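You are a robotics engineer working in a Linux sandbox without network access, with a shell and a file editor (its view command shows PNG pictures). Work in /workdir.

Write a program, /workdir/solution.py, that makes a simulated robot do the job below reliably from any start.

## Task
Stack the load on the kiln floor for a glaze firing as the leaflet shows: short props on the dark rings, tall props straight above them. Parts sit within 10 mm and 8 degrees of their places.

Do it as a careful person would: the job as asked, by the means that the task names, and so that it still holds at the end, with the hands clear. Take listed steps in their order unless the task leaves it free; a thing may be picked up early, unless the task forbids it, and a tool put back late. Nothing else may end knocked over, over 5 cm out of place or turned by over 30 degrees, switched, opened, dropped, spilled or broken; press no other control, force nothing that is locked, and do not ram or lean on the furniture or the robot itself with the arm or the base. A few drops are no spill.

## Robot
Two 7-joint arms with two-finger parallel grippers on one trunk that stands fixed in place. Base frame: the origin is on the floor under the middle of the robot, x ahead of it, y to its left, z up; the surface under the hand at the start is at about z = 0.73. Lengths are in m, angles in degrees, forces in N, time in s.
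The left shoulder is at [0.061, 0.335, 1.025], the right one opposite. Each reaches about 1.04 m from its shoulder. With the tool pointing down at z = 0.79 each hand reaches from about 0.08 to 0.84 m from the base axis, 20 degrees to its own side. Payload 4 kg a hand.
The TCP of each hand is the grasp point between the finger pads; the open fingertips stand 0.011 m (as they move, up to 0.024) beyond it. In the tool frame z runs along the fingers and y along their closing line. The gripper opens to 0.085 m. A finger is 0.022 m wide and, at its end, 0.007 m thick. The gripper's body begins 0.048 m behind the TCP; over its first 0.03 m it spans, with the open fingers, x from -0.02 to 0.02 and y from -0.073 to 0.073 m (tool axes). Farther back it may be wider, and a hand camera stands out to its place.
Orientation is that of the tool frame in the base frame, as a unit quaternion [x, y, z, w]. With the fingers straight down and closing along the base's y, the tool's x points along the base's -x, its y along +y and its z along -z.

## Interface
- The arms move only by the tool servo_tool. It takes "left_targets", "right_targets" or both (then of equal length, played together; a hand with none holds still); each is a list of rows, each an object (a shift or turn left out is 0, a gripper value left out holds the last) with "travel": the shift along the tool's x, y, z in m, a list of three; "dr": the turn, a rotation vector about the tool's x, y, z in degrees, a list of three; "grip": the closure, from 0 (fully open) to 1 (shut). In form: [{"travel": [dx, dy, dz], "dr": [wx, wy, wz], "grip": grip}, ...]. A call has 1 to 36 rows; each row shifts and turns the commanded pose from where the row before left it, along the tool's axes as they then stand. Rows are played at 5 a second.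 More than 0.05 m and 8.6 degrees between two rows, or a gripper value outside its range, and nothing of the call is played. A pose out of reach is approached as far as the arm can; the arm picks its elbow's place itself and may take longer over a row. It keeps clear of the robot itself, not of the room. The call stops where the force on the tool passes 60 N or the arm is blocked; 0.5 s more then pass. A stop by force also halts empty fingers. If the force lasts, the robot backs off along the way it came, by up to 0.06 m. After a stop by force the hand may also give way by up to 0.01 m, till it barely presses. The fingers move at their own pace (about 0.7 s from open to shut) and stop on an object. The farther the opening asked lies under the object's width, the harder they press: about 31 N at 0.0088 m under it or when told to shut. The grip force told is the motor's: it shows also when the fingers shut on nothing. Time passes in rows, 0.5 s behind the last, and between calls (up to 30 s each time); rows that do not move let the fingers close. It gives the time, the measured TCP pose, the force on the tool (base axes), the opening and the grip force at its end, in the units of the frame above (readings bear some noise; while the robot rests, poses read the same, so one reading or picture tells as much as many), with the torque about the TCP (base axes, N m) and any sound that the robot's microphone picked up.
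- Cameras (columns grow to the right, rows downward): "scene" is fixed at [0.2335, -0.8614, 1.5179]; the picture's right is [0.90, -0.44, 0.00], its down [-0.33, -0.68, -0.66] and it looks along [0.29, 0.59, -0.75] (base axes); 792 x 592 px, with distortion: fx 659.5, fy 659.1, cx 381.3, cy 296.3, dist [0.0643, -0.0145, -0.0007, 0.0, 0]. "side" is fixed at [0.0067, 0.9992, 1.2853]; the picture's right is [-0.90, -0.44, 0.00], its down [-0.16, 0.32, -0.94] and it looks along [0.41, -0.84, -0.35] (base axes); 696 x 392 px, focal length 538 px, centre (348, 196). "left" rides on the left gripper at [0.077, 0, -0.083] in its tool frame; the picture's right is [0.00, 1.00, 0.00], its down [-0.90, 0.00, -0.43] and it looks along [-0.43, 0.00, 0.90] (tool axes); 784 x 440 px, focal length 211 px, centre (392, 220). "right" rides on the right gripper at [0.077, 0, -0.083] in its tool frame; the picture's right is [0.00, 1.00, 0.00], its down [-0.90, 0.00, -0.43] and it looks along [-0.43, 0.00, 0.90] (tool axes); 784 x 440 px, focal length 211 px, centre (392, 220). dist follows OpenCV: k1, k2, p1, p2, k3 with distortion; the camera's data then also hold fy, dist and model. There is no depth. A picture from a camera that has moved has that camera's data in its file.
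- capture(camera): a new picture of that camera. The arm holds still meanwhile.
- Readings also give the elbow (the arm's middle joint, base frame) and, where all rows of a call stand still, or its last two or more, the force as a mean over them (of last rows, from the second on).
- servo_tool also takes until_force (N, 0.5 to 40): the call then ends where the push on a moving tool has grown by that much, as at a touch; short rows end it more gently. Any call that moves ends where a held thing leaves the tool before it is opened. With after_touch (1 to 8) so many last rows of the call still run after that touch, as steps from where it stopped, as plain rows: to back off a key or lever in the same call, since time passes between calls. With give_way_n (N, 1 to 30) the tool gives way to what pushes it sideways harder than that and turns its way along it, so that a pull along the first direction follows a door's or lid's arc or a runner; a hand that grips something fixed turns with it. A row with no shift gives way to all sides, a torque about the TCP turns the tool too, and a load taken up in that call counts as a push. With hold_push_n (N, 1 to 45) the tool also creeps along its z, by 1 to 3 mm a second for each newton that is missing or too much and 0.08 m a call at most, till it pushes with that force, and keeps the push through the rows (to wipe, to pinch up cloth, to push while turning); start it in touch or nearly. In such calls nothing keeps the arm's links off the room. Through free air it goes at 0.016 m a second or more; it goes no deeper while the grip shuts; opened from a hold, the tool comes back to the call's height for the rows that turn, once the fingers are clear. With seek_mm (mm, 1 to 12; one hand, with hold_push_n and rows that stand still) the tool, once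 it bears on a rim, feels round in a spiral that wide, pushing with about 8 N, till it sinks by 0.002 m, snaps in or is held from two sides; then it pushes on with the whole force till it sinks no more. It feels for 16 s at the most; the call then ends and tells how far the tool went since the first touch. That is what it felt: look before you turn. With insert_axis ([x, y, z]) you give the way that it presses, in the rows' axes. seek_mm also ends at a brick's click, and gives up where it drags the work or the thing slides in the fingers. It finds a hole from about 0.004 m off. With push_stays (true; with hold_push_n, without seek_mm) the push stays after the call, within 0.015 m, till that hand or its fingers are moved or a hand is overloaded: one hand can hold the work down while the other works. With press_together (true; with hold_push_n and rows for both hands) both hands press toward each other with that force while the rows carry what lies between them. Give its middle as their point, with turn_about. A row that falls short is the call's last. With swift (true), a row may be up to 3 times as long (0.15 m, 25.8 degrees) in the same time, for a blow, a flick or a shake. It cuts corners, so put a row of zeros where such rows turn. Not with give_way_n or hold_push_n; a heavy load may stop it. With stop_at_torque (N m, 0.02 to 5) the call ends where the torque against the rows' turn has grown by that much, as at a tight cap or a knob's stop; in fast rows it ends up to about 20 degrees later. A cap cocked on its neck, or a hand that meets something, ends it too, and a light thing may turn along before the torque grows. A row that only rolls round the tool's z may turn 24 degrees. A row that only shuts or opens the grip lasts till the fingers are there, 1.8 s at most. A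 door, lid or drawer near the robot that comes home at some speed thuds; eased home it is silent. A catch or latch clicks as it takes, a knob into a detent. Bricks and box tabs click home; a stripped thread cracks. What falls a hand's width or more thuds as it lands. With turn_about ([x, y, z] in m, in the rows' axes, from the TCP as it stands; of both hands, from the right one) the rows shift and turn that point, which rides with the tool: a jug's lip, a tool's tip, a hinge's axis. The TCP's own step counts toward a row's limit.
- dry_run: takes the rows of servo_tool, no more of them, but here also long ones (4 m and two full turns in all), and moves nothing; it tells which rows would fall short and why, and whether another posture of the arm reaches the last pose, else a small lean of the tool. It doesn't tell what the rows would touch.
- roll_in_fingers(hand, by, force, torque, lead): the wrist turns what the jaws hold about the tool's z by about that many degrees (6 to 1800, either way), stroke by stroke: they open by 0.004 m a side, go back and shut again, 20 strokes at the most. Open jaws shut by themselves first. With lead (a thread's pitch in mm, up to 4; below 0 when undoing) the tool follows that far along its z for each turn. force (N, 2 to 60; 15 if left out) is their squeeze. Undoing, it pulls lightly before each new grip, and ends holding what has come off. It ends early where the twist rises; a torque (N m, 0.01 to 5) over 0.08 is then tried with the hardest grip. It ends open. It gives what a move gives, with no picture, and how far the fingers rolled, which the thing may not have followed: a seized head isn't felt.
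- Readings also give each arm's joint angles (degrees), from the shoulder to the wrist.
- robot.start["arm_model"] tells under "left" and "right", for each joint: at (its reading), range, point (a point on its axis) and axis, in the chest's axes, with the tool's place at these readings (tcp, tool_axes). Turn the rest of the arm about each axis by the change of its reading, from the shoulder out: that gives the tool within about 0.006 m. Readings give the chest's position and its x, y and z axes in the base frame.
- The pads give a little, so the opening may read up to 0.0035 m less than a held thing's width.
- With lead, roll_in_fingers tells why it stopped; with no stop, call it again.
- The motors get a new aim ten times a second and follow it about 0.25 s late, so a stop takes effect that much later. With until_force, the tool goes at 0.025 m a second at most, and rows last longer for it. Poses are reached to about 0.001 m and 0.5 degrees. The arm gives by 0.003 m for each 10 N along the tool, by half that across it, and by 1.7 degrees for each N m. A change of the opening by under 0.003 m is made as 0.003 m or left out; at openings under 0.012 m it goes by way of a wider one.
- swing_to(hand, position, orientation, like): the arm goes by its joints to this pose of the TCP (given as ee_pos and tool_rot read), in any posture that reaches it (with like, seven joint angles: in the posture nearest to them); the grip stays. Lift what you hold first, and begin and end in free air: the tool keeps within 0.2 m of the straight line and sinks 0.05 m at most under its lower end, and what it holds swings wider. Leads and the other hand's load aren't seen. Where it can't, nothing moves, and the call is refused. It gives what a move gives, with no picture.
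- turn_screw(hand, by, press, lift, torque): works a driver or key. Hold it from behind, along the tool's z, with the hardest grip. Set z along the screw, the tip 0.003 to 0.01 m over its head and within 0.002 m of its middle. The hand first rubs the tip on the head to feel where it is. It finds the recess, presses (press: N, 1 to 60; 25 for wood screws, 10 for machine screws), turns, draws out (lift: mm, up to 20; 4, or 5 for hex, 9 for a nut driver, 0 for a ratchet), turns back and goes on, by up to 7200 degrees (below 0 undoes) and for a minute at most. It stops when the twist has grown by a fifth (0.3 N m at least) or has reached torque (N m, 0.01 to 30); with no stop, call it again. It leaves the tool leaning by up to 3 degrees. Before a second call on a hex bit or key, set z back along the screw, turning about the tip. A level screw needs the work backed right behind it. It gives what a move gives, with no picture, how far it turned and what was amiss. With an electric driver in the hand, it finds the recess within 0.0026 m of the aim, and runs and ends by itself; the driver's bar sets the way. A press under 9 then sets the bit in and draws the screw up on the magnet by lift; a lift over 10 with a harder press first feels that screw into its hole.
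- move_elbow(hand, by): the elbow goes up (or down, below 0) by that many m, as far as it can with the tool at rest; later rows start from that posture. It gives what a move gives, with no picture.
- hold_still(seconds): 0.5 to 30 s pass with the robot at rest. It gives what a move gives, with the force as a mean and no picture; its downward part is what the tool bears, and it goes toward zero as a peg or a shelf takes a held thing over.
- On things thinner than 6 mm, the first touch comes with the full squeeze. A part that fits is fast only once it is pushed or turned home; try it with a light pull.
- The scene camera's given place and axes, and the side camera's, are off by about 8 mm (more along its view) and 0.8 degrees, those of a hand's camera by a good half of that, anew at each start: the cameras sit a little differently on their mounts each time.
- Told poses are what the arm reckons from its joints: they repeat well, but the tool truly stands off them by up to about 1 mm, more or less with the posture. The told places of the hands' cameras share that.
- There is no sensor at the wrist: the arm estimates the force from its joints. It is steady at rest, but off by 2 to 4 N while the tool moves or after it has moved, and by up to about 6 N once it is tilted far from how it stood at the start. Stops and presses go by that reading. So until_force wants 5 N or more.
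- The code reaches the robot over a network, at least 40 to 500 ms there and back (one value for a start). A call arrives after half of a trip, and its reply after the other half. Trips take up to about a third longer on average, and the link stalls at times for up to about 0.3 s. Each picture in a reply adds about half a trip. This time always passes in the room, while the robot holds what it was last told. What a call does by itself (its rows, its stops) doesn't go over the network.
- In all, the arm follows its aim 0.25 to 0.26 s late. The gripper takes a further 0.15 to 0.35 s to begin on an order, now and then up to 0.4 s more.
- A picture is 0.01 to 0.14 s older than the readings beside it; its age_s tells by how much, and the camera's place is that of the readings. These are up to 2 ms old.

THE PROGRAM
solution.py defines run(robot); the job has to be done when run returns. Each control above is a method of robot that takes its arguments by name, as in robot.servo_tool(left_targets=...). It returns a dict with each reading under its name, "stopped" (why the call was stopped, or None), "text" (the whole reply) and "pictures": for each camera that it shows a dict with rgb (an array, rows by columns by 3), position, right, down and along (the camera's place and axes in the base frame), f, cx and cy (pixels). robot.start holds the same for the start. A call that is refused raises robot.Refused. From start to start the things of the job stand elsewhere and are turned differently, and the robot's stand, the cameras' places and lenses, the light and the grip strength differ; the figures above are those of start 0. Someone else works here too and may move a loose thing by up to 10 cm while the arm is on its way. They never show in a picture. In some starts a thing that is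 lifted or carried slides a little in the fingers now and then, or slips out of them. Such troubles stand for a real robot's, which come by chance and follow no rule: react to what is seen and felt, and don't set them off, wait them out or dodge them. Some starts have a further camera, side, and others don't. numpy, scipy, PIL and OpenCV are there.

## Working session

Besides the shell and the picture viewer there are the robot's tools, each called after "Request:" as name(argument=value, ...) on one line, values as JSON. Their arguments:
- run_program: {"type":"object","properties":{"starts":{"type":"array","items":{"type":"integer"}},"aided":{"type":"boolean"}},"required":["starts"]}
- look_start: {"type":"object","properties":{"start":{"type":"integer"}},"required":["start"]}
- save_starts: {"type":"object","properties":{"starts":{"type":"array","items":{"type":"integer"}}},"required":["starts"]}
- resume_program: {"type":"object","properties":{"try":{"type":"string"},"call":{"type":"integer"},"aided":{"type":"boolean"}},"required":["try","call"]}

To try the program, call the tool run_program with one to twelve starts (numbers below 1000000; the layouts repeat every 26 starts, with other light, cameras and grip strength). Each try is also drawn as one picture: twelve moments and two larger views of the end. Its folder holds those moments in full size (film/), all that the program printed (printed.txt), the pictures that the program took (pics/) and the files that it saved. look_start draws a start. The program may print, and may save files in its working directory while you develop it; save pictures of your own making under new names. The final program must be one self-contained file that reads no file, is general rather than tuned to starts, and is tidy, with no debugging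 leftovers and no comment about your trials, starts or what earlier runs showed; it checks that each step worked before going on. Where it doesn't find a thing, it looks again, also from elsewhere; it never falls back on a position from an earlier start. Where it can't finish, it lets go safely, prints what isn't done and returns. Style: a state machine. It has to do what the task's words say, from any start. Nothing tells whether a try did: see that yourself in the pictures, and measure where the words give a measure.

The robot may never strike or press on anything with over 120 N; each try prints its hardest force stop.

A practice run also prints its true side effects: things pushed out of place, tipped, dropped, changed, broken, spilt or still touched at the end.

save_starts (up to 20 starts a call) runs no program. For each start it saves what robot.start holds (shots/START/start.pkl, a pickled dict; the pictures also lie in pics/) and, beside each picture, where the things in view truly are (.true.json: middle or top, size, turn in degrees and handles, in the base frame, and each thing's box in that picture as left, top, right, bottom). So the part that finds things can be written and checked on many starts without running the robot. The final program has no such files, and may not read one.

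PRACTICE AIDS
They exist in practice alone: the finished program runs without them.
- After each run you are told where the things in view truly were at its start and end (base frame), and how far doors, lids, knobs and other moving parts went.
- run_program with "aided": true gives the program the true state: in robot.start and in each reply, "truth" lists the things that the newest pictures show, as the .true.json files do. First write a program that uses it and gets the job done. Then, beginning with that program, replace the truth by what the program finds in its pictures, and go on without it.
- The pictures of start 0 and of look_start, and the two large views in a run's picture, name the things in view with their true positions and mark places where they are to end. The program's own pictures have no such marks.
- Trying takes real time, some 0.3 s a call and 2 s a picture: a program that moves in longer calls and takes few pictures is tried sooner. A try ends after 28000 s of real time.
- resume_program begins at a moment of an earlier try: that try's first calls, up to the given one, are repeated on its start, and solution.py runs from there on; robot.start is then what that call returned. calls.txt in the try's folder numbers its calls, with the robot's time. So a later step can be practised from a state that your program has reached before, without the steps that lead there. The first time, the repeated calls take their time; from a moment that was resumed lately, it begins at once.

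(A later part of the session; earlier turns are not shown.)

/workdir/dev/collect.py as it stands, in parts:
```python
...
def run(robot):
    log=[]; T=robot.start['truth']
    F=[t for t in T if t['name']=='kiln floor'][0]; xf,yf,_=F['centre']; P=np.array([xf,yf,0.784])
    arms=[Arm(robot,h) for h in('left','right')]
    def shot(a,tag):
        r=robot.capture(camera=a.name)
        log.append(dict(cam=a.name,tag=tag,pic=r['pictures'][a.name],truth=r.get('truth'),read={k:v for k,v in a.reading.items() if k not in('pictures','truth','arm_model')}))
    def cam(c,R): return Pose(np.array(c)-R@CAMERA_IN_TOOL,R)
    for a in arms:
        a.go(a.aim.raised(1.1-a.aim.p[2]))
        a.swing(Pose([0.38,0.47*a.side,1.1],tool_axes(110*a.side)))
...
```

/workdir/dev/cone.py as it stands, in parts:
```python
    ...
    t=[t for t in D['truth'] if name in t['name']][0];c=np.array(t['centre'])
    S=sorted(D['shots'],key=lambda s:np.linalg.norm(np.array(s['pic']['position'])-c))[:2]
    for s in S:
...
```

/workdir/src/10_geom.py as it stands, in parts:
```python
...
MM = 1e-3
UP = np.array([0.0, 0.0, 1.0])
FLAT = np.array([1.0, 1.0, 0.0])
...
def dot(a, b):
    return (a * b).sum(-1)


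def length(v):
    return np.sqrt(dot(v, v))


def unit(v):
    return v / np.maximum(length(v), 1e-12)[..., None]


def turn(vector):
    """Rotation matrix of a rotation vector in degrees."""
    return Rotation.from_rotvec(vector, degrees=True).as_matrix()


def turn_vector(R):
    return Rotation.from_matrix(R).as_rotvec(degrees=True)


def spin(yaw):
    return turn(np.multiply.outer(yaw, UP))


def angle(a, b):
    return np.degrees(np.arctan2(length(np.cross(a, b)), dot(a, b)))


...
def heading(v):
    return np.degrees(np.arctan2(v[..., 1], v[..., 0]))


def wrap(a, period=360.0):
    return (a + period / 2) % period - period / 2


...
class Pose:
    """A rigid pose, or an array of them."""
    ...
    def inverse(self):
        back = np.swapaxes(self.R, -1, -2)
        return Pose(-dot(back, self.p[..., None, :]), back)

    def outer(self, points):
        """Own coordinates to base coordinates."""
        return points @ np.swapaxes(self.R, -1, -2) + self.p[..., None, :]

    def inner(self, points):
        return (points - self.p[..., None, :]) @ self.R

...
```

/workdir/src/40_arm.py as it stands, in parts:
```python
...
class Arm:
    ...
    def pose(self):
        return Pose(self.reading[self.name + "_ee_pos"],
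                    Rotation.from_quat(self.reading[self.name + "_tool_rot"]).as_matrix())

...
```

View /workdir/view/a.png

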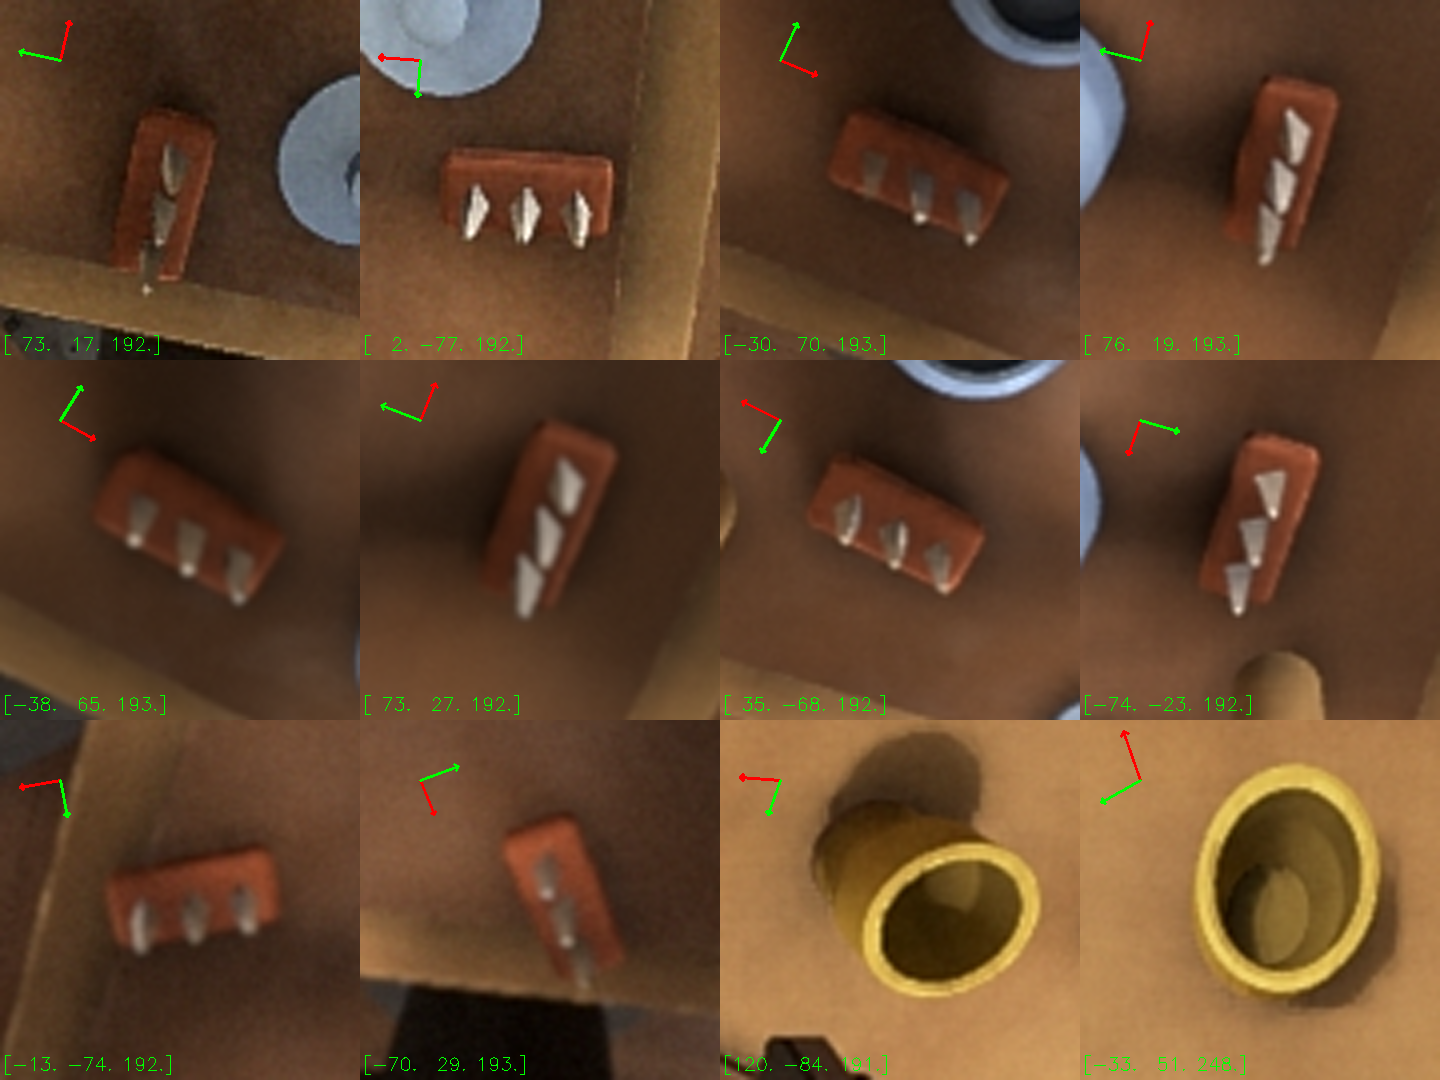

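```bash
cd /workdir; cat > src/20_shapes.py <<'E'


# ---------------------------------------------------------------------------------------------
# Shapes. Each has its origin in the middle of its foot and its z upward.
# ---------------------------------------------------------------------------------------------

def marks(points, tangents, first, second, crease):
    """Points on an edge, with its direction, the normals of its two faces, and how well it shows
    where both faces are in view."""
    return np.concatenate(np.broadcast_arrays(points * MM, tangents, first, second, [crease] * 3), -1).reshape(-1, 5, 3)


def circle(radius, middle, first, second, crease, count=18):
    """A level circle; its faces' normals are given as (outward, upward)."""
    out = spin(np.arange(count) * 360 / count)[..., 0]
    return marks(out * radius + middle, np.cross(UP, out), out * first[0] + UP * first[1],
                 out * second[0] + UP * second[1], crease)


def rim(corners, top, sides, crease, spacing):
    """The edges round a flat face; sides gives the normals of the faces that meet it."""
    found = []
    for a, b, side in zip(corners, np.roll(corners, -1, 0), sides):
        count = max(2, round(length(b - a) / spacing))
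        found.append(marks(a + np.outer((np.arange(count) + 0.5) / count, b - a), unit(b - a), top, side, crease))
    return np.concatenate(found)


def rectangle(middle, wide, deep, spacing, crease=1.0, facing=1, outward=1):
    corners = middle + np.array([[-1, -1, 0], [1, -1, 0], [1, 1, 0], [-1, 1, 0]]) * [wide / 2, deep / 2, 0]
    return rim(corners, UP * facing, spin([-90, 0, 90, 180])[..., 0] * outward, crease, spacing)


def spike(foot, tip):
    """The edges of a pointed cone with these corners at its foot."""
    foot = np.array(foot, float)
    faces = unit(np.cross(np.roll(foot, -1, 0) - foot, tip - foot))
    along = np.array([[0.15], [0.5], [0.85]])
    return np.concatenate([marks(corner + along * (tip - corner), unit(tip - corner), faces[i - 1], faces[i], 0.0)
                           for i, corner in enumerate(foot)])


@dataclass
class Pinch:
    """How a part is held: at a height on its axis, with the fingertips a depth beyond that, and
    across a width in each of some directions (none for a round part)."""
    height: float
    depth: float
    widths: tuple
    directions: tuple = ()


class Shape:
    """What all shapes have. A colour is a hue in degrees, its tolerance, and a range of saturation."""
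    period = 0
    reversible = False

    def __init__(self, name, colour, edges, hull, pinch):
        self.name, self.colour, self.edges, self.hull, self.pinch = name, colour, edges, hull * MM, pinch
        self.height = self.hull[:, 2].max()
        self.middle = UP * self.height / 2
        self.radius = length(self.hull - self.middle).max()

    def outline(self, eye):
        """Points, tangents and weights of the edges that show from an eye, in own coordinates."""
        points, tangents, first, second, crease = np.swapaxes(self.edges, 0, 1)
        one, other = dot(eye - points, first) > 0, dot(eye - points, second) > 0
        weights = (one ^ other) + (one & other) * crease[:, 0]
        return np.broadcast_to(points, one.shape + (3,)), np.broadcast_to(tangents, one.shape + (3,)), weights


class Turned(Shape):
    """A round part, from its outer profile as (radius, height) and the radius of its mouth."""
    CELL, SPAN = 0.25, 100

    def __init__(self, name, colour, profile, mouth, pinch, reversible=False):
        profile = np.array(profile, float)
        closed = np.vstack([[0, 0], profile, [0, profile[-1, 1]]])
        runs = np.diff(closed, axis=0)
        normals = unit(runs[:, ::-1] * [1, -1])
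        edges, walls = [], []
        for (r, z), below, above in zip(profile, normals, normals[1:]):
            bend = np.degrees(np.arctan2(below[0] * above[1] - below[1] * above[0], dot(below, above)))
            if bend > 0:
                edges.append(circle(r, UP * z, below, above, 0.5 * (bend > 60)))
        if mouth:
            edges.append(circle(mouth, UP * profile[-1, 1], (0, 1), (-1, 0), 1.0))
        if mouth and reversible:
            edges.append(circle(mouth, UP * 0, (0, -1), (-1, 0), 1.0))
        for start, run, normal in zip(closed, runs, normals):
            count = round(abs(run[1]) / 6)
            walls += [np.r_[(start + run * (i + 0.5) / count) * MM, normal] for i in range(count)]
        hull = np.concatenate([circle(r, UP * z, (0, 1), (0, 1), 0.0, 16)[:, 0] for r, z in profile]) / MM
        super().__init__(name, colour, np.concatenate(edges), hull, pinch)
        self.walls, self.reversible = np.repeat(walls, 2, 0), reversible
        section = np.zeros(np.int32(np.array([2, 1]) * self.SPAN / self.CELL), np.uint8)
        cv2.fillPoly(section, [np.int32((closed + [0, self.SPAN]) / self.CELL)], 1)
        outside, inside = (cv2.distanceTransform(m, cv2.DIST_L2, cv2.DIST_MASK_PRECISE) for m in (1 - section, section))
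        self.table = (outside - inside) * self.CELL * MM

    def outline(self, eye):
        r, z, outward, upward = self.walls.T
        cosine = (r - upward * (eye[..., 2] - z) / outward) / np.maximum(length(eye[..., :2]), 1e-9)
        a = np.arctan2(eye[..., 1], eye[..., 0]) + np.arccos(np.clip(cosine, -1, 1)) * (-1) ** np.arange(len(r))
        out = np.stack([np.cos(a), np.sin(a), 0 * a], -1)
        limbs = (out * r[:, None] + np.outer(z, UP), np.outer(outward, UP) - out * upward[:, None],
                 (np.abs(cosine) < 0.95) * np.sqrt(np.maximum(1 - cosine ** 2, 0)))
        return [np.concatenate(pair, a.ndim - 1) for pair in zip(super().outline(eye), limbs)]

    def distance(self, points):
        """Signed distance from the surface."""
        at = np.stack([points[..., 2] / MM + self.SPAN, length(points[..., :2]) / MM], -1) / self.CELL
        cell = np.clip(at, 0, np.array(self.table.shape) - 1).astype(int)
        return self.table[cell[..., 0], cell[..., 1]] + np.maximum(length(at - cell) - 2, 0) * self.CELL * MM


class Blocks(Shape):
    """A part made of boxes, less some holes, each as (middle, size). It looks the same after a
    turn by its period."""

    def __init__(self, name, colour, boxes, edges, period, holes=(), pinch=None):
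        signs = np.array(list(itertools.product((-0.5, 0, 0.5), repeat=3)))
        hull = np.concatenate([middle + signs * size for middle, size in boxes])
        super().__init__(name, colour, np.concatenate(edges), hull, pinch)
        self.boxes, self.holes, self.period = np.array(boxes) * MM, np.array(holes) * MM, period

    def distance(self, points):
        def box(middle, size):
            beyond = np.abs(points - middle) - size / 2
            return length(np.maximum(beyond, 0)) + np.minimum(beyond.max(-1), 0)
        return np.max([np.min([box(*b) for b in self.boxes], 0)] + [-box(*h) for h in self.holes], 0)


PROP_SPOTS = ((-66, -47), (66, -47), (0, 47))
FRONT_SPOT, LEFT_SPOT, RIGHT_SPOT = (0, -42), (-58, 28), (58, 28)
RINGS = np.concatenate([circle(13, (*spot, 45), (0, 1), (0, 1), 1.0) for spot in PROP_SPOTS])

TABLE = Blocks("table", None, [((0, 0, -20), (4000, 4000, 40))], [rectangle(UP * 0, 4000, 4000, 4000)], 90)
BOARD = Blocks("board", None, [((0, 0, 4.5), (326, 810, 9))], [rectangle(UP * 9, 326, 810, 25)], 180)
LEAFLET = Blocks("leaflet", None, [((0, 0, 0), (310, 440, 12))], [rectangle(UP * 0, 310, 440, 15)], 180)
FLOOR = Blocks("kiln floor", (48, 20, 0.08, 0.7), [((0, 0, 22.5), (220, 180, 45)), ((0, -97, 24), (60, 14, 24))],
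               [rectangle(UP * 45, 215, 175, 14), RINGS], 360)
BATT = Blocks("batt", (40, 180, 0.0, 0.4), [((0, 0, 4.5), (170, 130, 9))],
              [rectangle(UP * 9, 170, 130, 12)] + [rectangle((u, 0, 9), 24, 34, 9, outward=-1) for u in (-23, 23)], 180,
              holes=[((u, 0, 4.5), (24, 34, 90)) for u in (-23, 23)], pinch=Pinch(4.5, 7, (22, 22), (0, 180)))
CONE_PACK = Blocks("cone pack", (14, 14, 0.4, 0.95), [((0, 0, 6), (44, 20, 12)), ((0, -1, 23), (34, 7, 24))],
                   [rectangle(UP * 11.5, 43, 19, 5, 0.3), rectangle(UP * 0.5, 43, 19, 5, 0.3, facing=-1)]
                   + [spike([(u, -4.5, 12), (u + 4, 2.3, 12), (u - 4, 2.3, 12)], np.array([u, -3, 38])) for u in (-13, 0, 13)],
                   360, pinch=Pinch(8, 5, (44, 20, 44, 20), (0, 90, 180, 270)))
TAN = (35, 14, 0.35, 0.95)
BLUE = (212, 40, 0.1, 0.9)
SHORT_PROP = Turned("short prop", TAN, [(13, 0), (13, 42)], 5, Pinch(28, 14, (26,)), reversible=True)
TALL_PROP = Turned("tall prop", TAN, [(13, 0), (13, 62)], 5, Pinch(44, 14, (26,)), reversible=True)
DISH = Turned("salt dish", (3, 16, 0.25, 0.85), [(15, 0), (20.5, 7), (21.8, 25.7)], 18, Pinch(20, 10, (44,)))
EGG_CUP = Turned("egg cup", (47, 12, 0.5, 1.0), [(15, 0), (15, 4), (12, 10), (19, 24), (19.8, 41.7)], 16, Pinch(35, 10, (40,)))
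TUMBLER = Turned("tumbler", (105, 45, 0.15, 0.9), [(16, 0), (18, 4), (19.8, 49.7)], 16, Pinch(40, 14, (39,)))
CUP = Turned("cup", (26, 12, 0.55, 1.0), [(15, 0), (21, 9), (22, 36)], 19, Pinch(28, 14, (44,)))
DISC = Turned("disc", (18, 12, 0.5, 1.0), [(24.8, 0), (24.8, 10)], 0, Pinch(6.5, 4.5, (50,)), reversible=True)
JAR = Turned("jar", BLUE, [(18.5, 0), (23, 7), (24, 31), (20.5, 42)], 17, Pinch(28, 14, (48,)))
LID = Turned("lid", BLUE, [(15.5, 0), (15.5, 7), (24, 7), (24, 10), (7.5, 14), (7.5, 28)], 0, Pinch(23, 6, (15,)))
VASE = Turned("vase", (295, 45, 0.12, 0.8), [(12, 0), (17.5, 14), (18, 22), (10, 40), (10, 48), (11.3, 57)], 8, Pinch(52, 9, (23,)))


@dataclass(eq=False)
class Thing:
    shape: Shape
    pose: Pose

    @property
    def middle(self):
        return self.pose.p + self.pose.R @ self.shape.middle

    @property
    def top(self):
        return self.pose.outer(self.shape.hull)[:, 2].max()

    @property
    def tilt(self):
        return angle(self.pose.axis, UP)

    def distance(self, points):
        return self.shape.distance(self.pose.inner(points))


def fingertip(gap):
    """How far beyond the TCP the fingertips stand at an opening."""
    return np.sqrt(0.0575 ** 2 - (gap / 2 - 0.0055) ** 2) - 0.033


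def hand_parts(gap):
    """The hand at an opening, as groups of spheres (x, y, z, radius) in the tool frame."""
    def bar(xs, a, b, count):
        return np.array([(x, *q) for x in xs for q in np.linspace(a, b, count)]) * MM
    y, z = gap / MM / 2, fingertip(gap) / MM
    wide, narrow = (-9, -3, 3, 9), (-7, 7)
    finger = [np.vstack([bar(wide, (y + 2, z - 2, 2), (y + 2, z - 36, 2), 7), bar(wide, (y + 5, z - 2, 2), (y + 5, z - 6, 2), 2),
                         bar(wide, (y + 11, z - 10, 2), (y + 11, z - 36, 2), 5)]),
              np.vstack([bar(narrow, (y + 9, z - 44, 8), (y + 25, z - 51, 8), 3), bar(narrow, (y + 32, z - 58, 9), (63, -90, 9), 5)]),
              bar((-12, 0, 12), (y + 8, z - 50, 8), (13, -80, 8), 5)]
    body = [bar((-10, 10), (-20, -65, 17), (20, -65, 17), 3), bar((0,), (-18, -92, 34), (18, -92, 34), 2),
            bar((0,), (0, -125, 50), (0, -320, 56), 7), bar((-42,), (-8, -98, 20), (8, -98, 20), 2),
            bar((58, 83), (0, -99, 26), (0, -99, 26), 1), bar((62,), (-28, -155, 32), (28, -155, 32), 3)]
    return finger + [part * [1, -1, 1, 1] for part in finger] + body
E
cat > src/30_vision.py <<'E'


# ---------------------------------------------------------------------------------------------
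# Seeing
# ---------------------------------------------------------------------------------------------

def sample(image, pixels, method=cv2.INTER_LINEAR):
    """The image at these pixels; zero outside it."""
    flat = np.clip(pixels, -9, 9999).reshape(-1, 2).astype(np.float32)
    rows = np.resize(flat, (len(flat) // 256 + 1, 256, 2))
    return cv2.remap(image, rows, None, method).reshape((-1,) + image.shape[2:])[:len(flat)].reshape(
        pixels.shape[:-1] + image.shape[2:])


def doubled(v):
    """Cosine and sine of twice a direction's angle, so that opposite directions are the same."""
    x, y = v[..., 0], v[..., 1]
    return np.stack([x * x - y * y, 2 * x * y], -1) / np.maximum(x * x + y * y, 1e-18)[..., None]


def colour_match(hsv, colour):
    """From 0 to 1."""
    hue, tolerance, least, most = colour
    off = np.abs(wrap(hsv[..., 0] - hue)) / tolerance
    return np.clip(np.minimum(2.5 - 2 * off, 1 + np.minimum(hsv[..., 1] - least, most - hsv[..., 1]) / 0.08), 0, 1)


class View:
    """A picture from a hand's camera, with its edges and colours worked out."""

    def __init__(self, arm, picture):
        self.arm, self.tool, self.gap = arm, arm.pose, arm.gap
        axes = np.transpose([picture["right"], picture["down"], picture["along"]])
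        self.told = Pose(picture["position"], Rotation.from_matrix(axes).as_matrix())
        self.f, self.centre = picture["f"], np.array([picture["cx"], picture["cy"]]) - 0.5
        self.image = cv2.GaussianBlur(picture["rgb"].astype(np.float32), (0, 0), 0.8)
        self.hsv = cv2.cvtColor(cv2.GaussianBlur(self.image, (0, 0), 1.0), cv2.COLOR_RGB2HSV)
        light = cv2.GaussianBlur(self.image.mean(-1), (0, 0), 3)[..., None] + 30
        gx, gy = (cv2.Sobel(self.image, -1, *order, scale=1 / 8) / light for order in ((1, 0), (0, 1)))
        power = dot(gx, gx) + dot(gy, gy)
        self.faint = max(0.012, 2 * float(np.sqrt(np.median(power))))
        self.tensor = np.dstack([dot(gx, gx) - dot(gy, gy), 2 * dot(gx, gy)])
        self.field = cv2.GaussianBlur(self.tensor / (power[..., None] + (1.5 * self.faint) ** 2), (0, 0), 1.0)
        self.mount()

    def mount(self):
        """Takes over the arm's calibration, and masks the fingers."""
        self.camera = self.told @ Pose(self.arm.mount[:3], turn(self.arm.mount[3:]))
        self.open = np.ones(self.image.shape[:2], np.uint8)
        round_about = spin(np.arange(0, 360, 45))[:, :2, 0]
        for spheres in hand_parts(self.gap)[:7]:
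            pixels, depth = self.project(self.tool.outer(spheres[:, :3]))
            ring = pixels[:, None] + round_about * (self.f * spheres[:, 3] / depth + 2)[:, None, None]
            cv2.fillConvexPoly(self.open, cv2.convexHull(np.int32(ring.reshape(-1, 2))), 0)
        self.open[[0, 1, -2, -1]] = self.open[:, [0, 1, -2, -1]] = 0

    def project(self, points):
        local = self.camera.inner(points.reshape(-1, 3)).reshape(points.shape)
        depth = np.maximum(local[..., 2], 0.005)
        return local[..., :2] / depth[..., None] * self.f + self.centre, depth

    def sees(self, points):
        return sample(self.open, self.project(points)[0], cv2.INTER_NEAREST) > 0

    def across(self, points, tangents, steps):
        """Pixels at these steps across each edge, and how fast a shift of its point moves it that way."""
        pixels, depth = self.project(points)
        side = unit(np.cross(points - self.camera.p, tangents))
        normal = (side @ self.camera.R)[:, :2]
        gain = side * (self.f / depth / np.maximum(length(normal), 0.1))[:, None]
        return pixels[:, None] + steps[:, None] * unit(normal)[:, None], normal, gain

    def edges(self, points, tangents, width, dark_lines=False):
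        """For each point: its gain, the pixels to the likeliest edge within a width, and how sure that is."""
        steps = np.arange(-width - 1, width + 1.1, 0.5)
        pixels, normal, gain = self.across(points, tangents, steps)
        if dark_lines:
            apart = 2 * unit(normal)[:, None]
            a, b, c = (sample(self.image, pixels + k * apart, cv2.INTER_CUBIC).mean(-1) for k in (-1, 0, 1))
            response = np.maximum((a + c) / 2 - b, 0) / (b + 30) / 2
        else:
            response = np.sqrt(np.maximum(dot(sample(self.tensor, pixels, cv2.INTER_CUBIC), doubled(normal)[:, None]), 0))
        before, here, after = response[:, :-2], response[:, 1:-1], response[:, 2:]
        sure = (here >= before) * (here > after) * here ** 2 / (here ** 2 + self.faint ** 2)
        best = np.arange(len(here)), np.argmax(sure * here ** 0.3 * np.exp(-0.5 * (steps[1:-1] / width) ** 2), 1)
        bend = np.maximum(2 * here - before - after, 1e-9)[best]
        return gain, steps[1:-1][best[1]] + 0.25 * np.clip((after - before)[best] / bend, -1, 1), sure[best]

    def unhidden(self, points, things):
        """Whether the camera sees these points past the fingers and these things."""
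        seen, ray = self.sees(points), unit(self.camera.p - points)
        middle, sight = points.mean(0), unit(ray.mean(0))
        reach = length(points - middle).max()
        near = [t for t in things if length(np.cross(t.middle - middle, sight)) < t.shape.radius + reach]
        far = np.full(len(points), 0.002)
        for step in np.linspace(0.0015, 0.008, 12) if near else ():
            free = np.min([t.distance(points + ray * far[:, None]) for t in near], 0)
            seen &= (free > -0.0006) | (far > length(self.camera.p - points))
            far += np.maximum(free, step)
        return seen

    def outline(self, thing, others):
        """The points, tangents and weights of a thing's edges that are in sight, and their share of all."""
        points, tangents, weights = thing.shape.outline(thing.pose.inner(self.camera.p[None]))
        points, tangents, weights = points[weights > 0], tangents[weights > 0], weights[weights > 0]
        seen = self.unhidden(thing.pose.outer(points), [thing] + others) if len(points) else weights > 0
        return points[seen], tangents[seen], weights[seen], weights[seen].sum() / max(weights.sum(), 1)

    def evidence(self, shape, poses):
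        """For each of many poses: how much of the outline lies on edges, and how much is in view."""
        local = self.camera.inverse() @ poses
        points, tangents, weights = shape.outline(poses.inner(self.camera.p[None]))
        points, tangents = local.outer(points), tangents @ np.swapaxes(local.R, -1, -2)
        pixels = points[..., :2] / np.maximum(points[..., 2:], 0.005) * self.f + self.centre
        weights = weights * sample(self.open, pixels, cv2.INTER_NEAREST)
        return dot(weights, dot(sample(self.field, pixels), doubled(np.cross(points, tangents)))), weights.sum(-1)


@dataclass
class Sighting:
    """A thing as fitted to pictures: how well edges and colour bear it out, and how many whole
    outlines' worth of it was in sight."""
    thing: Thing
    edges: float
    colour: float
    shown: float

    @property
    def quality(self):
        return self.edges * min(1.0, 0.4 + self.colour)


def motions(shift, tilt, axes=np.eye(3)):
    """How far a fit may move a thing: rows of a shift in mm and a turn in degrees, on these axes."""
    return np.kron(np.eye(2), axes.T) * np.r_[np.multiply(shift, MM), tilt][:, None]


FREE = motions((15, 15, 8), (20, 20, 20))
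SLIDING = motions((15, 15, 0), (0, 0, 15))


def fit(thing, views, others, loose=FREE, widths=(5, 3, 2, 1.5)):
    """Moves a thing, as far as it is loose, till its outline lies on the edges in the views."""
    shape, middle, moved, now = thing.shape, thing.middle, np.zeros(len(loose)), thing
    for index, width in enumerate(widths):
        if index % 2 == 0:
            outlines = [(view, *view.outline(now, others)) for view in views]
            outlines = [o for o in outlines if o[4] > 0.15]
        if not outlines:
            return Sighting(thing, 0.0, 0.0, 0.0)
        slopes, offs, trust = [], [], []
        for view, points, tangents, weights, _ in outlines:
            points = now.pose.outer(points)
            gain, off, sure = view.edges(points, tangents @ now.pose.R.T, width)
            slopes.append(np.c_[gain, np.radians(np.cross(points - now.middle, gain))] @ loose.T)
            offs.append(off)
            trust.append(sure * weights)
        slopes, offs, trust = map(np.concatenate, (slopes, offs, trust))
        step = np.zeros(len(loose))
        for scale in np.linspace(width, max(width / 3, 0.6), 4):
            weighted = slopes.T * (trust / (1 + ((offs - slopes @ step) / scale) ** 2)) / max(1.0, width / 2) ** 2
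            step = np.linalg.solve(weighted @ slopes + np.eye(len(loose)), weighted @ offs - moved)
        moved += step
        shift, twist = np.split(moved @ loose, 2)
        R = turn(twist) @ thing.pose.R
        now = Thing(shape, Pose(middle + shift - R @ shape.middle, R))
    total = sum(o[3].sum() for o in outlines)
    edges = dot(trust, np.exp(-0.5 * (offs - slopes @ step) ** 2)) / (total + 3)
    colour = 1.0
    if shape.colour:
        inside = [sample(view.hsv, view.project(now.pose.outer(0.8 * points + 0.2 * shape.middle))[0], cv2.INTER_NEAREST)
                  for view, points, *_ in outlines]
        colour = colour_match(np.concatenate(inside), shape.colour).mean()
    return Sighting(now, edges, colour, sum(o[4] for o in outlines))


def evidence(shape, poses, views):
    """How well each pose's outline lies on the edges in these views."""
    scores = []
    for first in range(0, len(poses), 500):
        found, shown = np.sum([view.evidence(shape, poses[first:first + 500]) for view in views], 0)
        scores.append(found / (shown + 10))
    return np.concatenate(scores)


def grid(middle, reach, step):
    """Level points round a middle, as far as a reach in x and y."""
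    x, y = np.meshgrid(*(np.arange(-far, far + step / 2, step) for far in reach))
    return middle + np.c_[x.ravel(), y.ravel(), 0 * x.ravel()]


def best_fit(shape, places, turns, views, others, loose=FREE):
    """Searches all of these places and turns for a single thing."""
    poses = Pose(np.repeat(places, len(turns), 0), np.tile(turns, (len(places), 1, 1)))
    order = np.argsort(-evidence(shape, poses, views))[:12]
    return max((fit(Thing(shape, poses[i]), views, others, loose, (8, 5, 3, 2, 1.5)) for i in order),
               key=lambda s: s.quality)


def calibrate(floor, views, widths):
    """Finds the floor and the cameras' places on their mounts together. Returns the misfit in pixels."""
    arms = list(dict.fromkeys(view.arm for view in views))
    prior = np.r_[[0.05, 0.05, 0.05, 20], np.tile([0.008] * 3 + [0.8] * 3, len(arms))] ** -2.0
    for width in widths:
        edges = RINGS if width < 7 else FLOOR.edges
        points, tangents = floor.pose.outer(edges[:, 0]), edges[:, 1] @ floor.pose.R.T
        slopes, offs, trust = [], [], []
        for view in views:
            gain, off, sure = view.edges(points, tangents, width, dark_lines=width < 7)
            slope = np.zeros((len(points), len(prior)))
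            slope[:, :4] = np.c_[gain, np.radians(np.cross(points - floor.pose.p, gain))[:, 2]]
            slope[:, 4 + 6 * arms.index(view.arm):][:, :6] = -np.c_[
                gain @ view.told.R, np.radians(np.cross(points - view.camera.p, gain)) @ view.told.R]
            slopes.append(slope)
            offs.append(off)
            trust.append(sure * view.sees(points))
        slopes, offs, trust = map(np.concatenate, (slopes, offs, trust))
        state, step = np.concatenate([np.zeros(4)] + [arm.mount for arm in arms]), np.zeros(len(prior))
        for scale in np.linspace(width, max(width / 4, 0.4), 5):
            weighted = slopes.T * (trust / (1 + ((offs - slopes @ step) / scale) ** 2)) / max(1.0, width) ** 2
            step = np.linalg.solve(weighted @ slopes + np.diag(prior), weighted @ offs - prior * state)
        floor.pose = Pose(floor.pose.p + step[:3], spin(step[3]) @ floor.pose.R)
        for arm, change in zip(arms, step[4:].reshape(-1, 6)):
            arm.mount = arm.mount + change
        for view in views:
            view.mount()
    return np.median(np.abs(offs)[trust > 0]) if trust.any() else np.inf
E
cat > dev/h.py <<'E'
import pickle,glob,time,sys,os
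for f in sorted(glob.glob('src/[1-5]*.py')): exec(compile(open(f).read(),f,'exec'))
class FakeArm:
    def __init__(s,name): s.name=name;s.mount=np.zeros(6)
def load(run):
    D=pickle.load(open(f'runs/{run}/shots.pkl','rb'));arms={n:FakeArm(n) for n in('left','right')};V=[]
    for s in D['shots']:
        a=arms[s['cam']];r=s['read']
        a.pose=Pose(r[a.name+'_ee_pos'],Rotation.from_quat(r[a.name+'_tool_rot']).as_matrix());a.gap=r[a.name+'_finger_gap']
        v=View(a,s['pic']);v.tag=s['tag'];v.rgb=s['pic']['rgb'];V.append(v)
    return D['truth'],V,arms
RUNS=['008_start1','008_start3']+['012_start%d'%i for i in(2,4,6,8,9,11,13,15,16,20)]
def draw(v,things,z=2,others=()):
    im=cv2.resize(np.uint8(np.clip(v.rgb if hasattr(v,'rgb') else v.image,0,255))[:,:,::-1],None,fx=z,fy=z,interpolation=cv2.INTER_CUBIC).copy()
    for t in things:
        p,_,w,_=v.outline(t,[o for o in others if o is not t])
        if len(p):
          for q,ww in zip(v.project(t.pose.outer(p))[0],w): cv2.circle(im,tuple(np.int32((q+.5)*z)),1 if z>2 else 0,(0,255,0) if ww>.6 else (255,255,0),-1)
    return im
def crop(v,t,half=45,z=4,others=()):
    im=np.pad(draw(v,[t],z,others),((half*z,)*2,(half*z,)*2,(0,0)));u=np.int32(np.clip(v.project(t.middle[None])[0][0],0,[783,439])*z)
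    return im[u[1]:u[1]+2*half*z,u[0]:u[0]+2*half*z].copy()
def sheet(ims,cols,out='view/a.png'):
    ims=list(ims)
    while len(ims)%cols: ims.append(ims[0]*0)
    cv2.imwrite(out,np.vstack([np.hstack(ims[i:i+cols]) for i in range(0,len(ims),cols)]))
def truefloor(T):
    F=[t for t in T if 'floor' in t['name']][0];c=np.array(F['centre'])-spin(F['yaw'])@[0,-.007,0];c[2]=.739
    return c,F['yaw']
E
cat > dev/t1.py <<'E'
exec(open('dev/h.py').read())
for run in RUNS:
    T,V,arms=load(run);t0=time.time();c,yaw=truefloor(T)
    v=V[0]
    pl=grid(np.array([.5,0,.739]),(.2,.3),.007)
    m=cv2.blur(colour_match(v.hsv,FLOOR.colour),(61,61))
    pl=pl[sample(m,v.project(pl+UP*.045)[0])>.8]
    s=best_fit(FLOOR,pl,spin(np.arange(0,360,5.)),[v],[],motions((15,15,15),(0,0,10)))
    fl=s.thing;e0=(fl.pose.p-c)*1000;t1=time.time()
    r=[calibrate(fl,[v for v in V if v.tag in('cal','first') and v.arm is a],(20,14,10,7,6,4,3,2)) for a in arms.values()]
    for v in V: v.mount()
    r2=calibrate(fl,[v for v in V if length(v.camera.p-c)<.45],(3,2,2))
    print(run,len(pl),round(s.quality,2),e0.round(),np.round(r+[r2],2),((fl.pose.p-c)*1000).round(1),wrap(heading(fl.pose.R[:,0])-yaw).round(1),[(a.mount*[1e3,1e3,1e3,1,1,1]).round(1).tolist() for a in arms.values()],round(t1-t0,1),round(time.time()-t1,1))
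    pickle.dump((fl.pose.p,fl.pose.R,{n:a.mount for n,a in arms.items()}),open(f'dev/cal_{run}.pkl','wb'))
    if run==RUNS[1]: sheet([draw(v,[fl])//(2-cv2.resize(v.open,None,fx=2,fy=2))[...,None] for v in(V[0],V[2])],1)
E
python3 dev/t1.py
```

```text
008_start1 1929 0.88 [ 5. -1. -8.] [0.08 0.19 0.22] [-0.8  0.4 -0.6] -0.2 [[5.1, 4.1, -7.5, -0.0, -0.1, 0.8], [-6.1, -0.4, 3.7, 0.1, -0.3, 0.6]] 2.4 0.2
008_start3 2333 0.88 [-6.  1. -2.] [0.11 0.08 0.33] [-0.4 -0.1 -0.3] 0.1 [[0.9, 0.0, -2.8, 0.1, -0.1, -0.9], [-0.5, -2.3, -9.3, 0.1, -0.4, -0.3]] 3.0 0.2
012_start2 1146 0.84 [ 2.  9. -3.] [0.08 0.07 0.28] [ 0.9 -0.3 -0.3] 0.0 [[4.9, -5.8, -5.4, 0.1, 0.1, -0.3], [-2.9, -1.3, -3.1, -0.3, 0.1, 0.2]] 1.4 0.2
012_start4 2206 0.84 [-1.  1.  1.] [0.12 0.08 0.25] [1.2 0.  0.8] 0.1 [[2.2, -0.8, -3.2, -0.3, -0.3, -0.2], [0.6, -1.1, 3.3, 0.1, 0.0, -0.4]] 2.9 0.2
012_start6 826 0.52 [38. 31.  6.] [0.26 0.5  0.76] [38.9 24.5  1.5] -97.5 [[-1.5, 1.5, -0.3, 0.5, -0.2, 0.2], [6.0, -3.6, 12.3, 0.6, -0.3, -0.4]] 1.0 0.2
012_start8 983 0.82 [-3. -4.  3.] [0.1  0.09 0.26] [ 2.1 -0.   0.6] 0.2 [[-2.7, 2.0, -0.1, -0.0, 0.3, -0.2], [0.8, -1.8, -0.7, -0.6, 0.4, 0.0]] 1.1 0.2
012_start9 1083 0.8 [-6.  5.  3.] [0.1  0.1  0.22] [-1.4 -0.4 -0. ] -0.3 [[-2.3, -2.2, -0.7, 0.2, -0.0, -0.2], [-5.1, -4.7, -8.9, -0.4, -0.2, -0.2]] 1.2 0.2
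012_start11 1265 0.87 [-5. -3.  1.] [0.08 0.11 0.41] [ 1.6 -0.5  0.8] 0.2 [[-3.2, -0.8, -2.6, -0.3, 0.0, -0.4], [-1.1, -1.5, 3.3, -0.2, -0.6, 0.1]] 1.4 0.2
012_start13 1782 0.86 [-5. -2. 10.] [0.08 0.16 0.22] [-0.3 -0.6  0.6] 0.0 [[-5.0, 0.4, 7.0, 0.3, 0.3, 0.2], [-4.3, -0.4, -11.5, -0.1, -0.1, 0.4]] 2.1 0.2
012_start15 1161 0.79 [-2. -6. 11.] [0.1  0.08 0.28] [ 0.9 -0.   0.3] 0.5 [[0.4, 0.9, 10.2, 0.1, -0.1, -0.1], [1.0, -2.3, 0.3, -0.2, -0.1, 0.1]] 1.5 0.2
012_start16 1702 0.88 [-0.  2. -5.] [0.09 0.09 0.32] [ 1.2 -0.7 -0.4] 0.1 [[2.2, 3.4, -7.3, 0.3, 0.1, -0.2], [-3.8, 0.7, -4.7, -0.4, 0.4, 0.2]] 2.1 0.2
012_start20 1300 0.88 [-5.  4. -2.] [0.08 0.11 0.25] [-0.3  0.1  0.4] -0.3 [[-2.0, -2.1, -6.9, -0.1, 0.0, 0.2], [4.4, -3.6, 0.5, 0.3, -0.4, -0.1]] 1.7 0.2
```

```bash
cd /workdir; cat >> dev/h.py <<'E'
def loadcal(run):
    T,V,arms=load(run);c,yaw=truefloor(T);fl=Thing(FLOOR,Pose(c,spin(yaw)))
    for a in arms.values(): calibrate(fl,[v for v in V if v.tag in('cal',) and v.arm is a],(20,14,10,7,6,4,3,2))
    for v in V: v.mount()
    calibrate(fl,[v for v in V if length(v.camera.p-c)<.45],(3,2,2))
    for v in V: v.mount()
    return T,V,fl
def ortho(V,z,x0,x1,y0,y1,k=1000):
    X,Y=np.meshgrid(np.arange(x1,x0,-1/k),np.arange(y1,y0,-1/k),indexing='ij');P=np.stack([X,Y,0*X+z],-1)
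    A=np.array([np.where(v.sees(P)[...,None],sample(v.image,v.project(P)[0]),np.nan) for v in V])
    import warnings;warnings.simplefilter('ignore')
    return np.uint8(np.nan_to_num(np.nanmedian(A,0)))[:,:,::-1].copy()
E
cat > dev/t2.py <<'E'
exec(open('dev/h.py').read())
ims=[]
for run in RUNS:
    T,V,fl=loadcal(run);S=[v for v in V if v.tag in('sur','first')]
    B=np.mean([t['centre'] for t in T if 'batt' in t['name']],0)
    s=best_fit(BOARD,grid(np.r_[fl.pose.p[:2]-[.045,0],fl.pose.p[2]-.009],(.06,.08),.006),spin(np.array([0.])),S,[fl],motions((15,15,0),(0,0,3)))
    t=s.thing;res=[]
    for side in range(4):
        e=BOARD.edges[np.abs(BOARD.edges[:,3]-spin([-90,0,90,180])[side,:,0]).sum(1)<.01];o=[]
        for v in S:
            p=t.pose.outer(e[:,0]);g,off,sure=v.edges(p,e[:,1]@t.pose.R.T,6);ok=v.sees(p)&(sure>.7)
            o+=list((off/dot(g,e[:,3]@t.pose.R.T))[ok])
        res.append(round(np.median(o)*1000,1))
    pl=grid(np.r_[B[0]+.21,B[1],.86],(.05,.06),.008);pl=np.vstack([pl+UP*d for d in(-.02,-.01,0,.01,.02)])
    l=best_fit(LEAFLET,pl,turn([[0,-a,0] for a in(50,55,60,65)]),S,[],motions((15,15,15),(5,5,5)));t2=l.thing;r2=[]
    for side in range(4):
        e=LEAFLET.edges[np.abs(LEAFLET.edges[:,3]-spin([-90,0,90,180])[side,:,0]).sum(1)<.01];o=[]
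        for v in S:
            p=t2.pose.outer(e[:,0]);g,off,sure=v.edges(p,e[:,1]@t2.pose.R.T,8);ok=v.sees(p)&(sure>.7)
            o+=list((off/dot(g,e[:,3]@t2.pose.R.T))[ok])
        r2.append(round(np.median(o)*1000,1) if o else None)
    print(run,round(s.quality,2),((t.pose.p-B)*1000).round(),heading(t.pose.R[:,0]).round(1),*res,'|',round(l.quality,2),((t2.pose.p-B*FLAT)*1000).round(),turn_vector(t2.pose.R).round(),*r2)
    if run in RUNS[1:3]: ims+=[draw(V[0],[t,t2]),draw(S[1],[t,t2])]
sheet([cv2.resize(i,None,fx=.6,fy=.6,interpolation=cv2.INTER_AREA) for i in ims],2)
E
python3 dev/t2.py
```

```text
008_start1 0.58 [-84.   4. -22.] -0.3 -0.8 1.1 -9.0 1.3 | 0.0 [168.  28. 870.] [  0. -55.   0.] -1.1 -1.1 12.0 -0.9
008_start3 0.57 [-132.   -5.  -21.] 0.1 -5.5 -0.8 -0.3 -0.0 | 0.0 [224.   4. 860.] [  0. -60.   0.] 1.7 -2.0 -11.0 -0.7
012_start2 0.51 [-85.   3. -21.] -0.0 -1.3 1.7 -8.0 1.3 | 0.0 [168.  20. 870.] [  0. -55.   0.] -0.5 None 1.3 -1.6
012_start4 0.54 [-84.   6. -20.] 0.1 0.1 0.6 -5.9 1.7 | 0.0 [168.  52. 870.] [  0. -55.   0.] 2.1 None 2.9 -0.9
012_start6 0.61 [-84.  -5. -20.] -0.1 -6.7 1.2 0.5 0.7 | 0.0 [248.  -4. 860.] [  0. -55.   0.] -5.9 None 1.0 -0.4
012_start8 0.55 [-83.  -7. -20.] -0.0 -8.6 1.2 0.5 0.9 | 0.0 [160. -28. 870.] [  0. -60.   0.] 2.0 None -1.0 1.5
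012_start9 0.55 [-85.   5. -21.] -0.2 0.1 1.7 -9.1 1.0 | 0.0 [168.  44. 870.] [  0. -55.   0.] 2.3 None 6.0 -1.3
012_start11 0.57 [-83.  -7. -20.] 0.2 -6.8 1.0 0.6 1.6 | 0.0 [160.  44. 850.] [  0. -60.   0.] -0.3 0.7 1.2 1.4
012_start13 0.53 [-85.   5. -20.] -0.1 0.0 1.1 -6.2 1.2 | 0.0 [200.  44. 860.] [  0. -50.   0.] 0.5 -3.4 -2.8 0.9
012_start15 0.56 [-84.  -9. -21.] 0.3 -5.1 1.2 0.4 0.9 | 0.0 [168.  60. 870.] [  0. -55.   0.] -0.1 None 21.3 -0.6
012_start16 0.54 [-83.   5. -21.] 0.1 -0.2 0.3 -5.4 2.1 | 0.0 [216.  36. 860.] [  0. -55.   0.] -4.3 None -2.4 1.1
012_start20 0.57 [-83.  -6. -21.] -0.0 -5.3 0.5 0.3 1.8 | 0.0 [248. -28. 850.] [  0. -55.   0.] -0.3 None -1.8 -0.9
```

```bash
cd /workdir; sed -i 's/(326, 810, 9))\], \[rectangle(UP \* 9, 326, 810, 25)/(328, 800, 9))], [rectangle(UP * 9, 328, 800, 25)/; s/\[((0, 0, 0), (310, 440, 12))\], \[rectangle(UP \* 0, 310, 440, 15)/[((0, 0, 6), (310, 440, 12))], [rectangle(UP * 12, 310, 440, 15)/' src/20_shapes.py; python3 dev/t2.py
```

```text
008_start1 0.75 [-84.  -0. -22.] -0.1 -0.2 0.1 -0.6 0.6 | 0.65 [173.  30. 866.] [ -0. -58.   0.] 0.1 -0.2 12.6 -0.0
008_start3 0.72 [-85.  -1. -21.] 0.1 0.3 0.2 0.2 0.7 | 0.74 [231.   9. 863.] [ -0. -61.  -0.] 0.1 None -17.9 0.0
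012_start2 0.72 [-84.  -1. -21.] 0.1 -0.1 0.4 0.2 0.7 | 0.65 [162.  18. 875.] [ -2. -63.   1.] -0.6 None -0.4 -0.0
012_start4 0.7 [-84.   1. -20.] 0.2 -0.2 0.1 -1.6 0.4 | 0.66 [166. -61. 871.] [ -1. -61.   1.] -0.3 0.9 -2.8 0.0
012_start6 0.72 [-84.   4. -20.] 0.1 -0.6 0.1 -3.7 0.3 | 0.62 [164.  55. 871.] [ -1. -62.   0.] -0.3 None 4.4 -0.0
012_start8 0.69 [-83.   1. -20.] 0.2 0.4 0.3 -2.0 0.4 | 0.62 [165. -36. 872.] [  1. -62.  -0.] 2.1 None 2.1 -0.1
012_start9 0.71 [-84.  -1. -21.] -0.0 -0.1 0.4 -0.6 0.6 | 0.67 [164.  50. 868.] [ -0. -62.   0.] -0.1 None 6.5 0.0
012_start11 0.72 [-84.  -2. -20.] 0.2 -2.6 0.1 0.5 0.4 | 0.65 [162.  31. 870.] [ -0. -63.   0.] 0.1 -0.1 -0.1 0.3
012_start13 0.67 [-85.  -1. -20.] 0.0 -0.7 0.2 -0.3 0.4 | 0.75 [188.  27. 864.] [ -0. -60.  -0.] -6.3 None 0.1 -0.1
012_start15 0.67 [-84.  -3. -21.] 0.5 -3.1 0.2 0.3 0.3 | 0.64 [159. -36. 877.] [  2. -64.  -1.] -0.0 None -0.4 -0.0
012_start16 0.72 [-84.   0. -21.] 0.1 -0.2 0.1 -0.4 0.4 | 0.79 [215.  29. 861.] [ -0. -59.   1.] -14.1 None -0.1 -0.0
012_start20 0.7 [-84.   2. -21.] -0.0 -0.4 0.0 -2.0 0.3 | 0.83 [242. -41. 864.] [ -1. -60.  -1.] -9.4 None 0.0 -0.1
```

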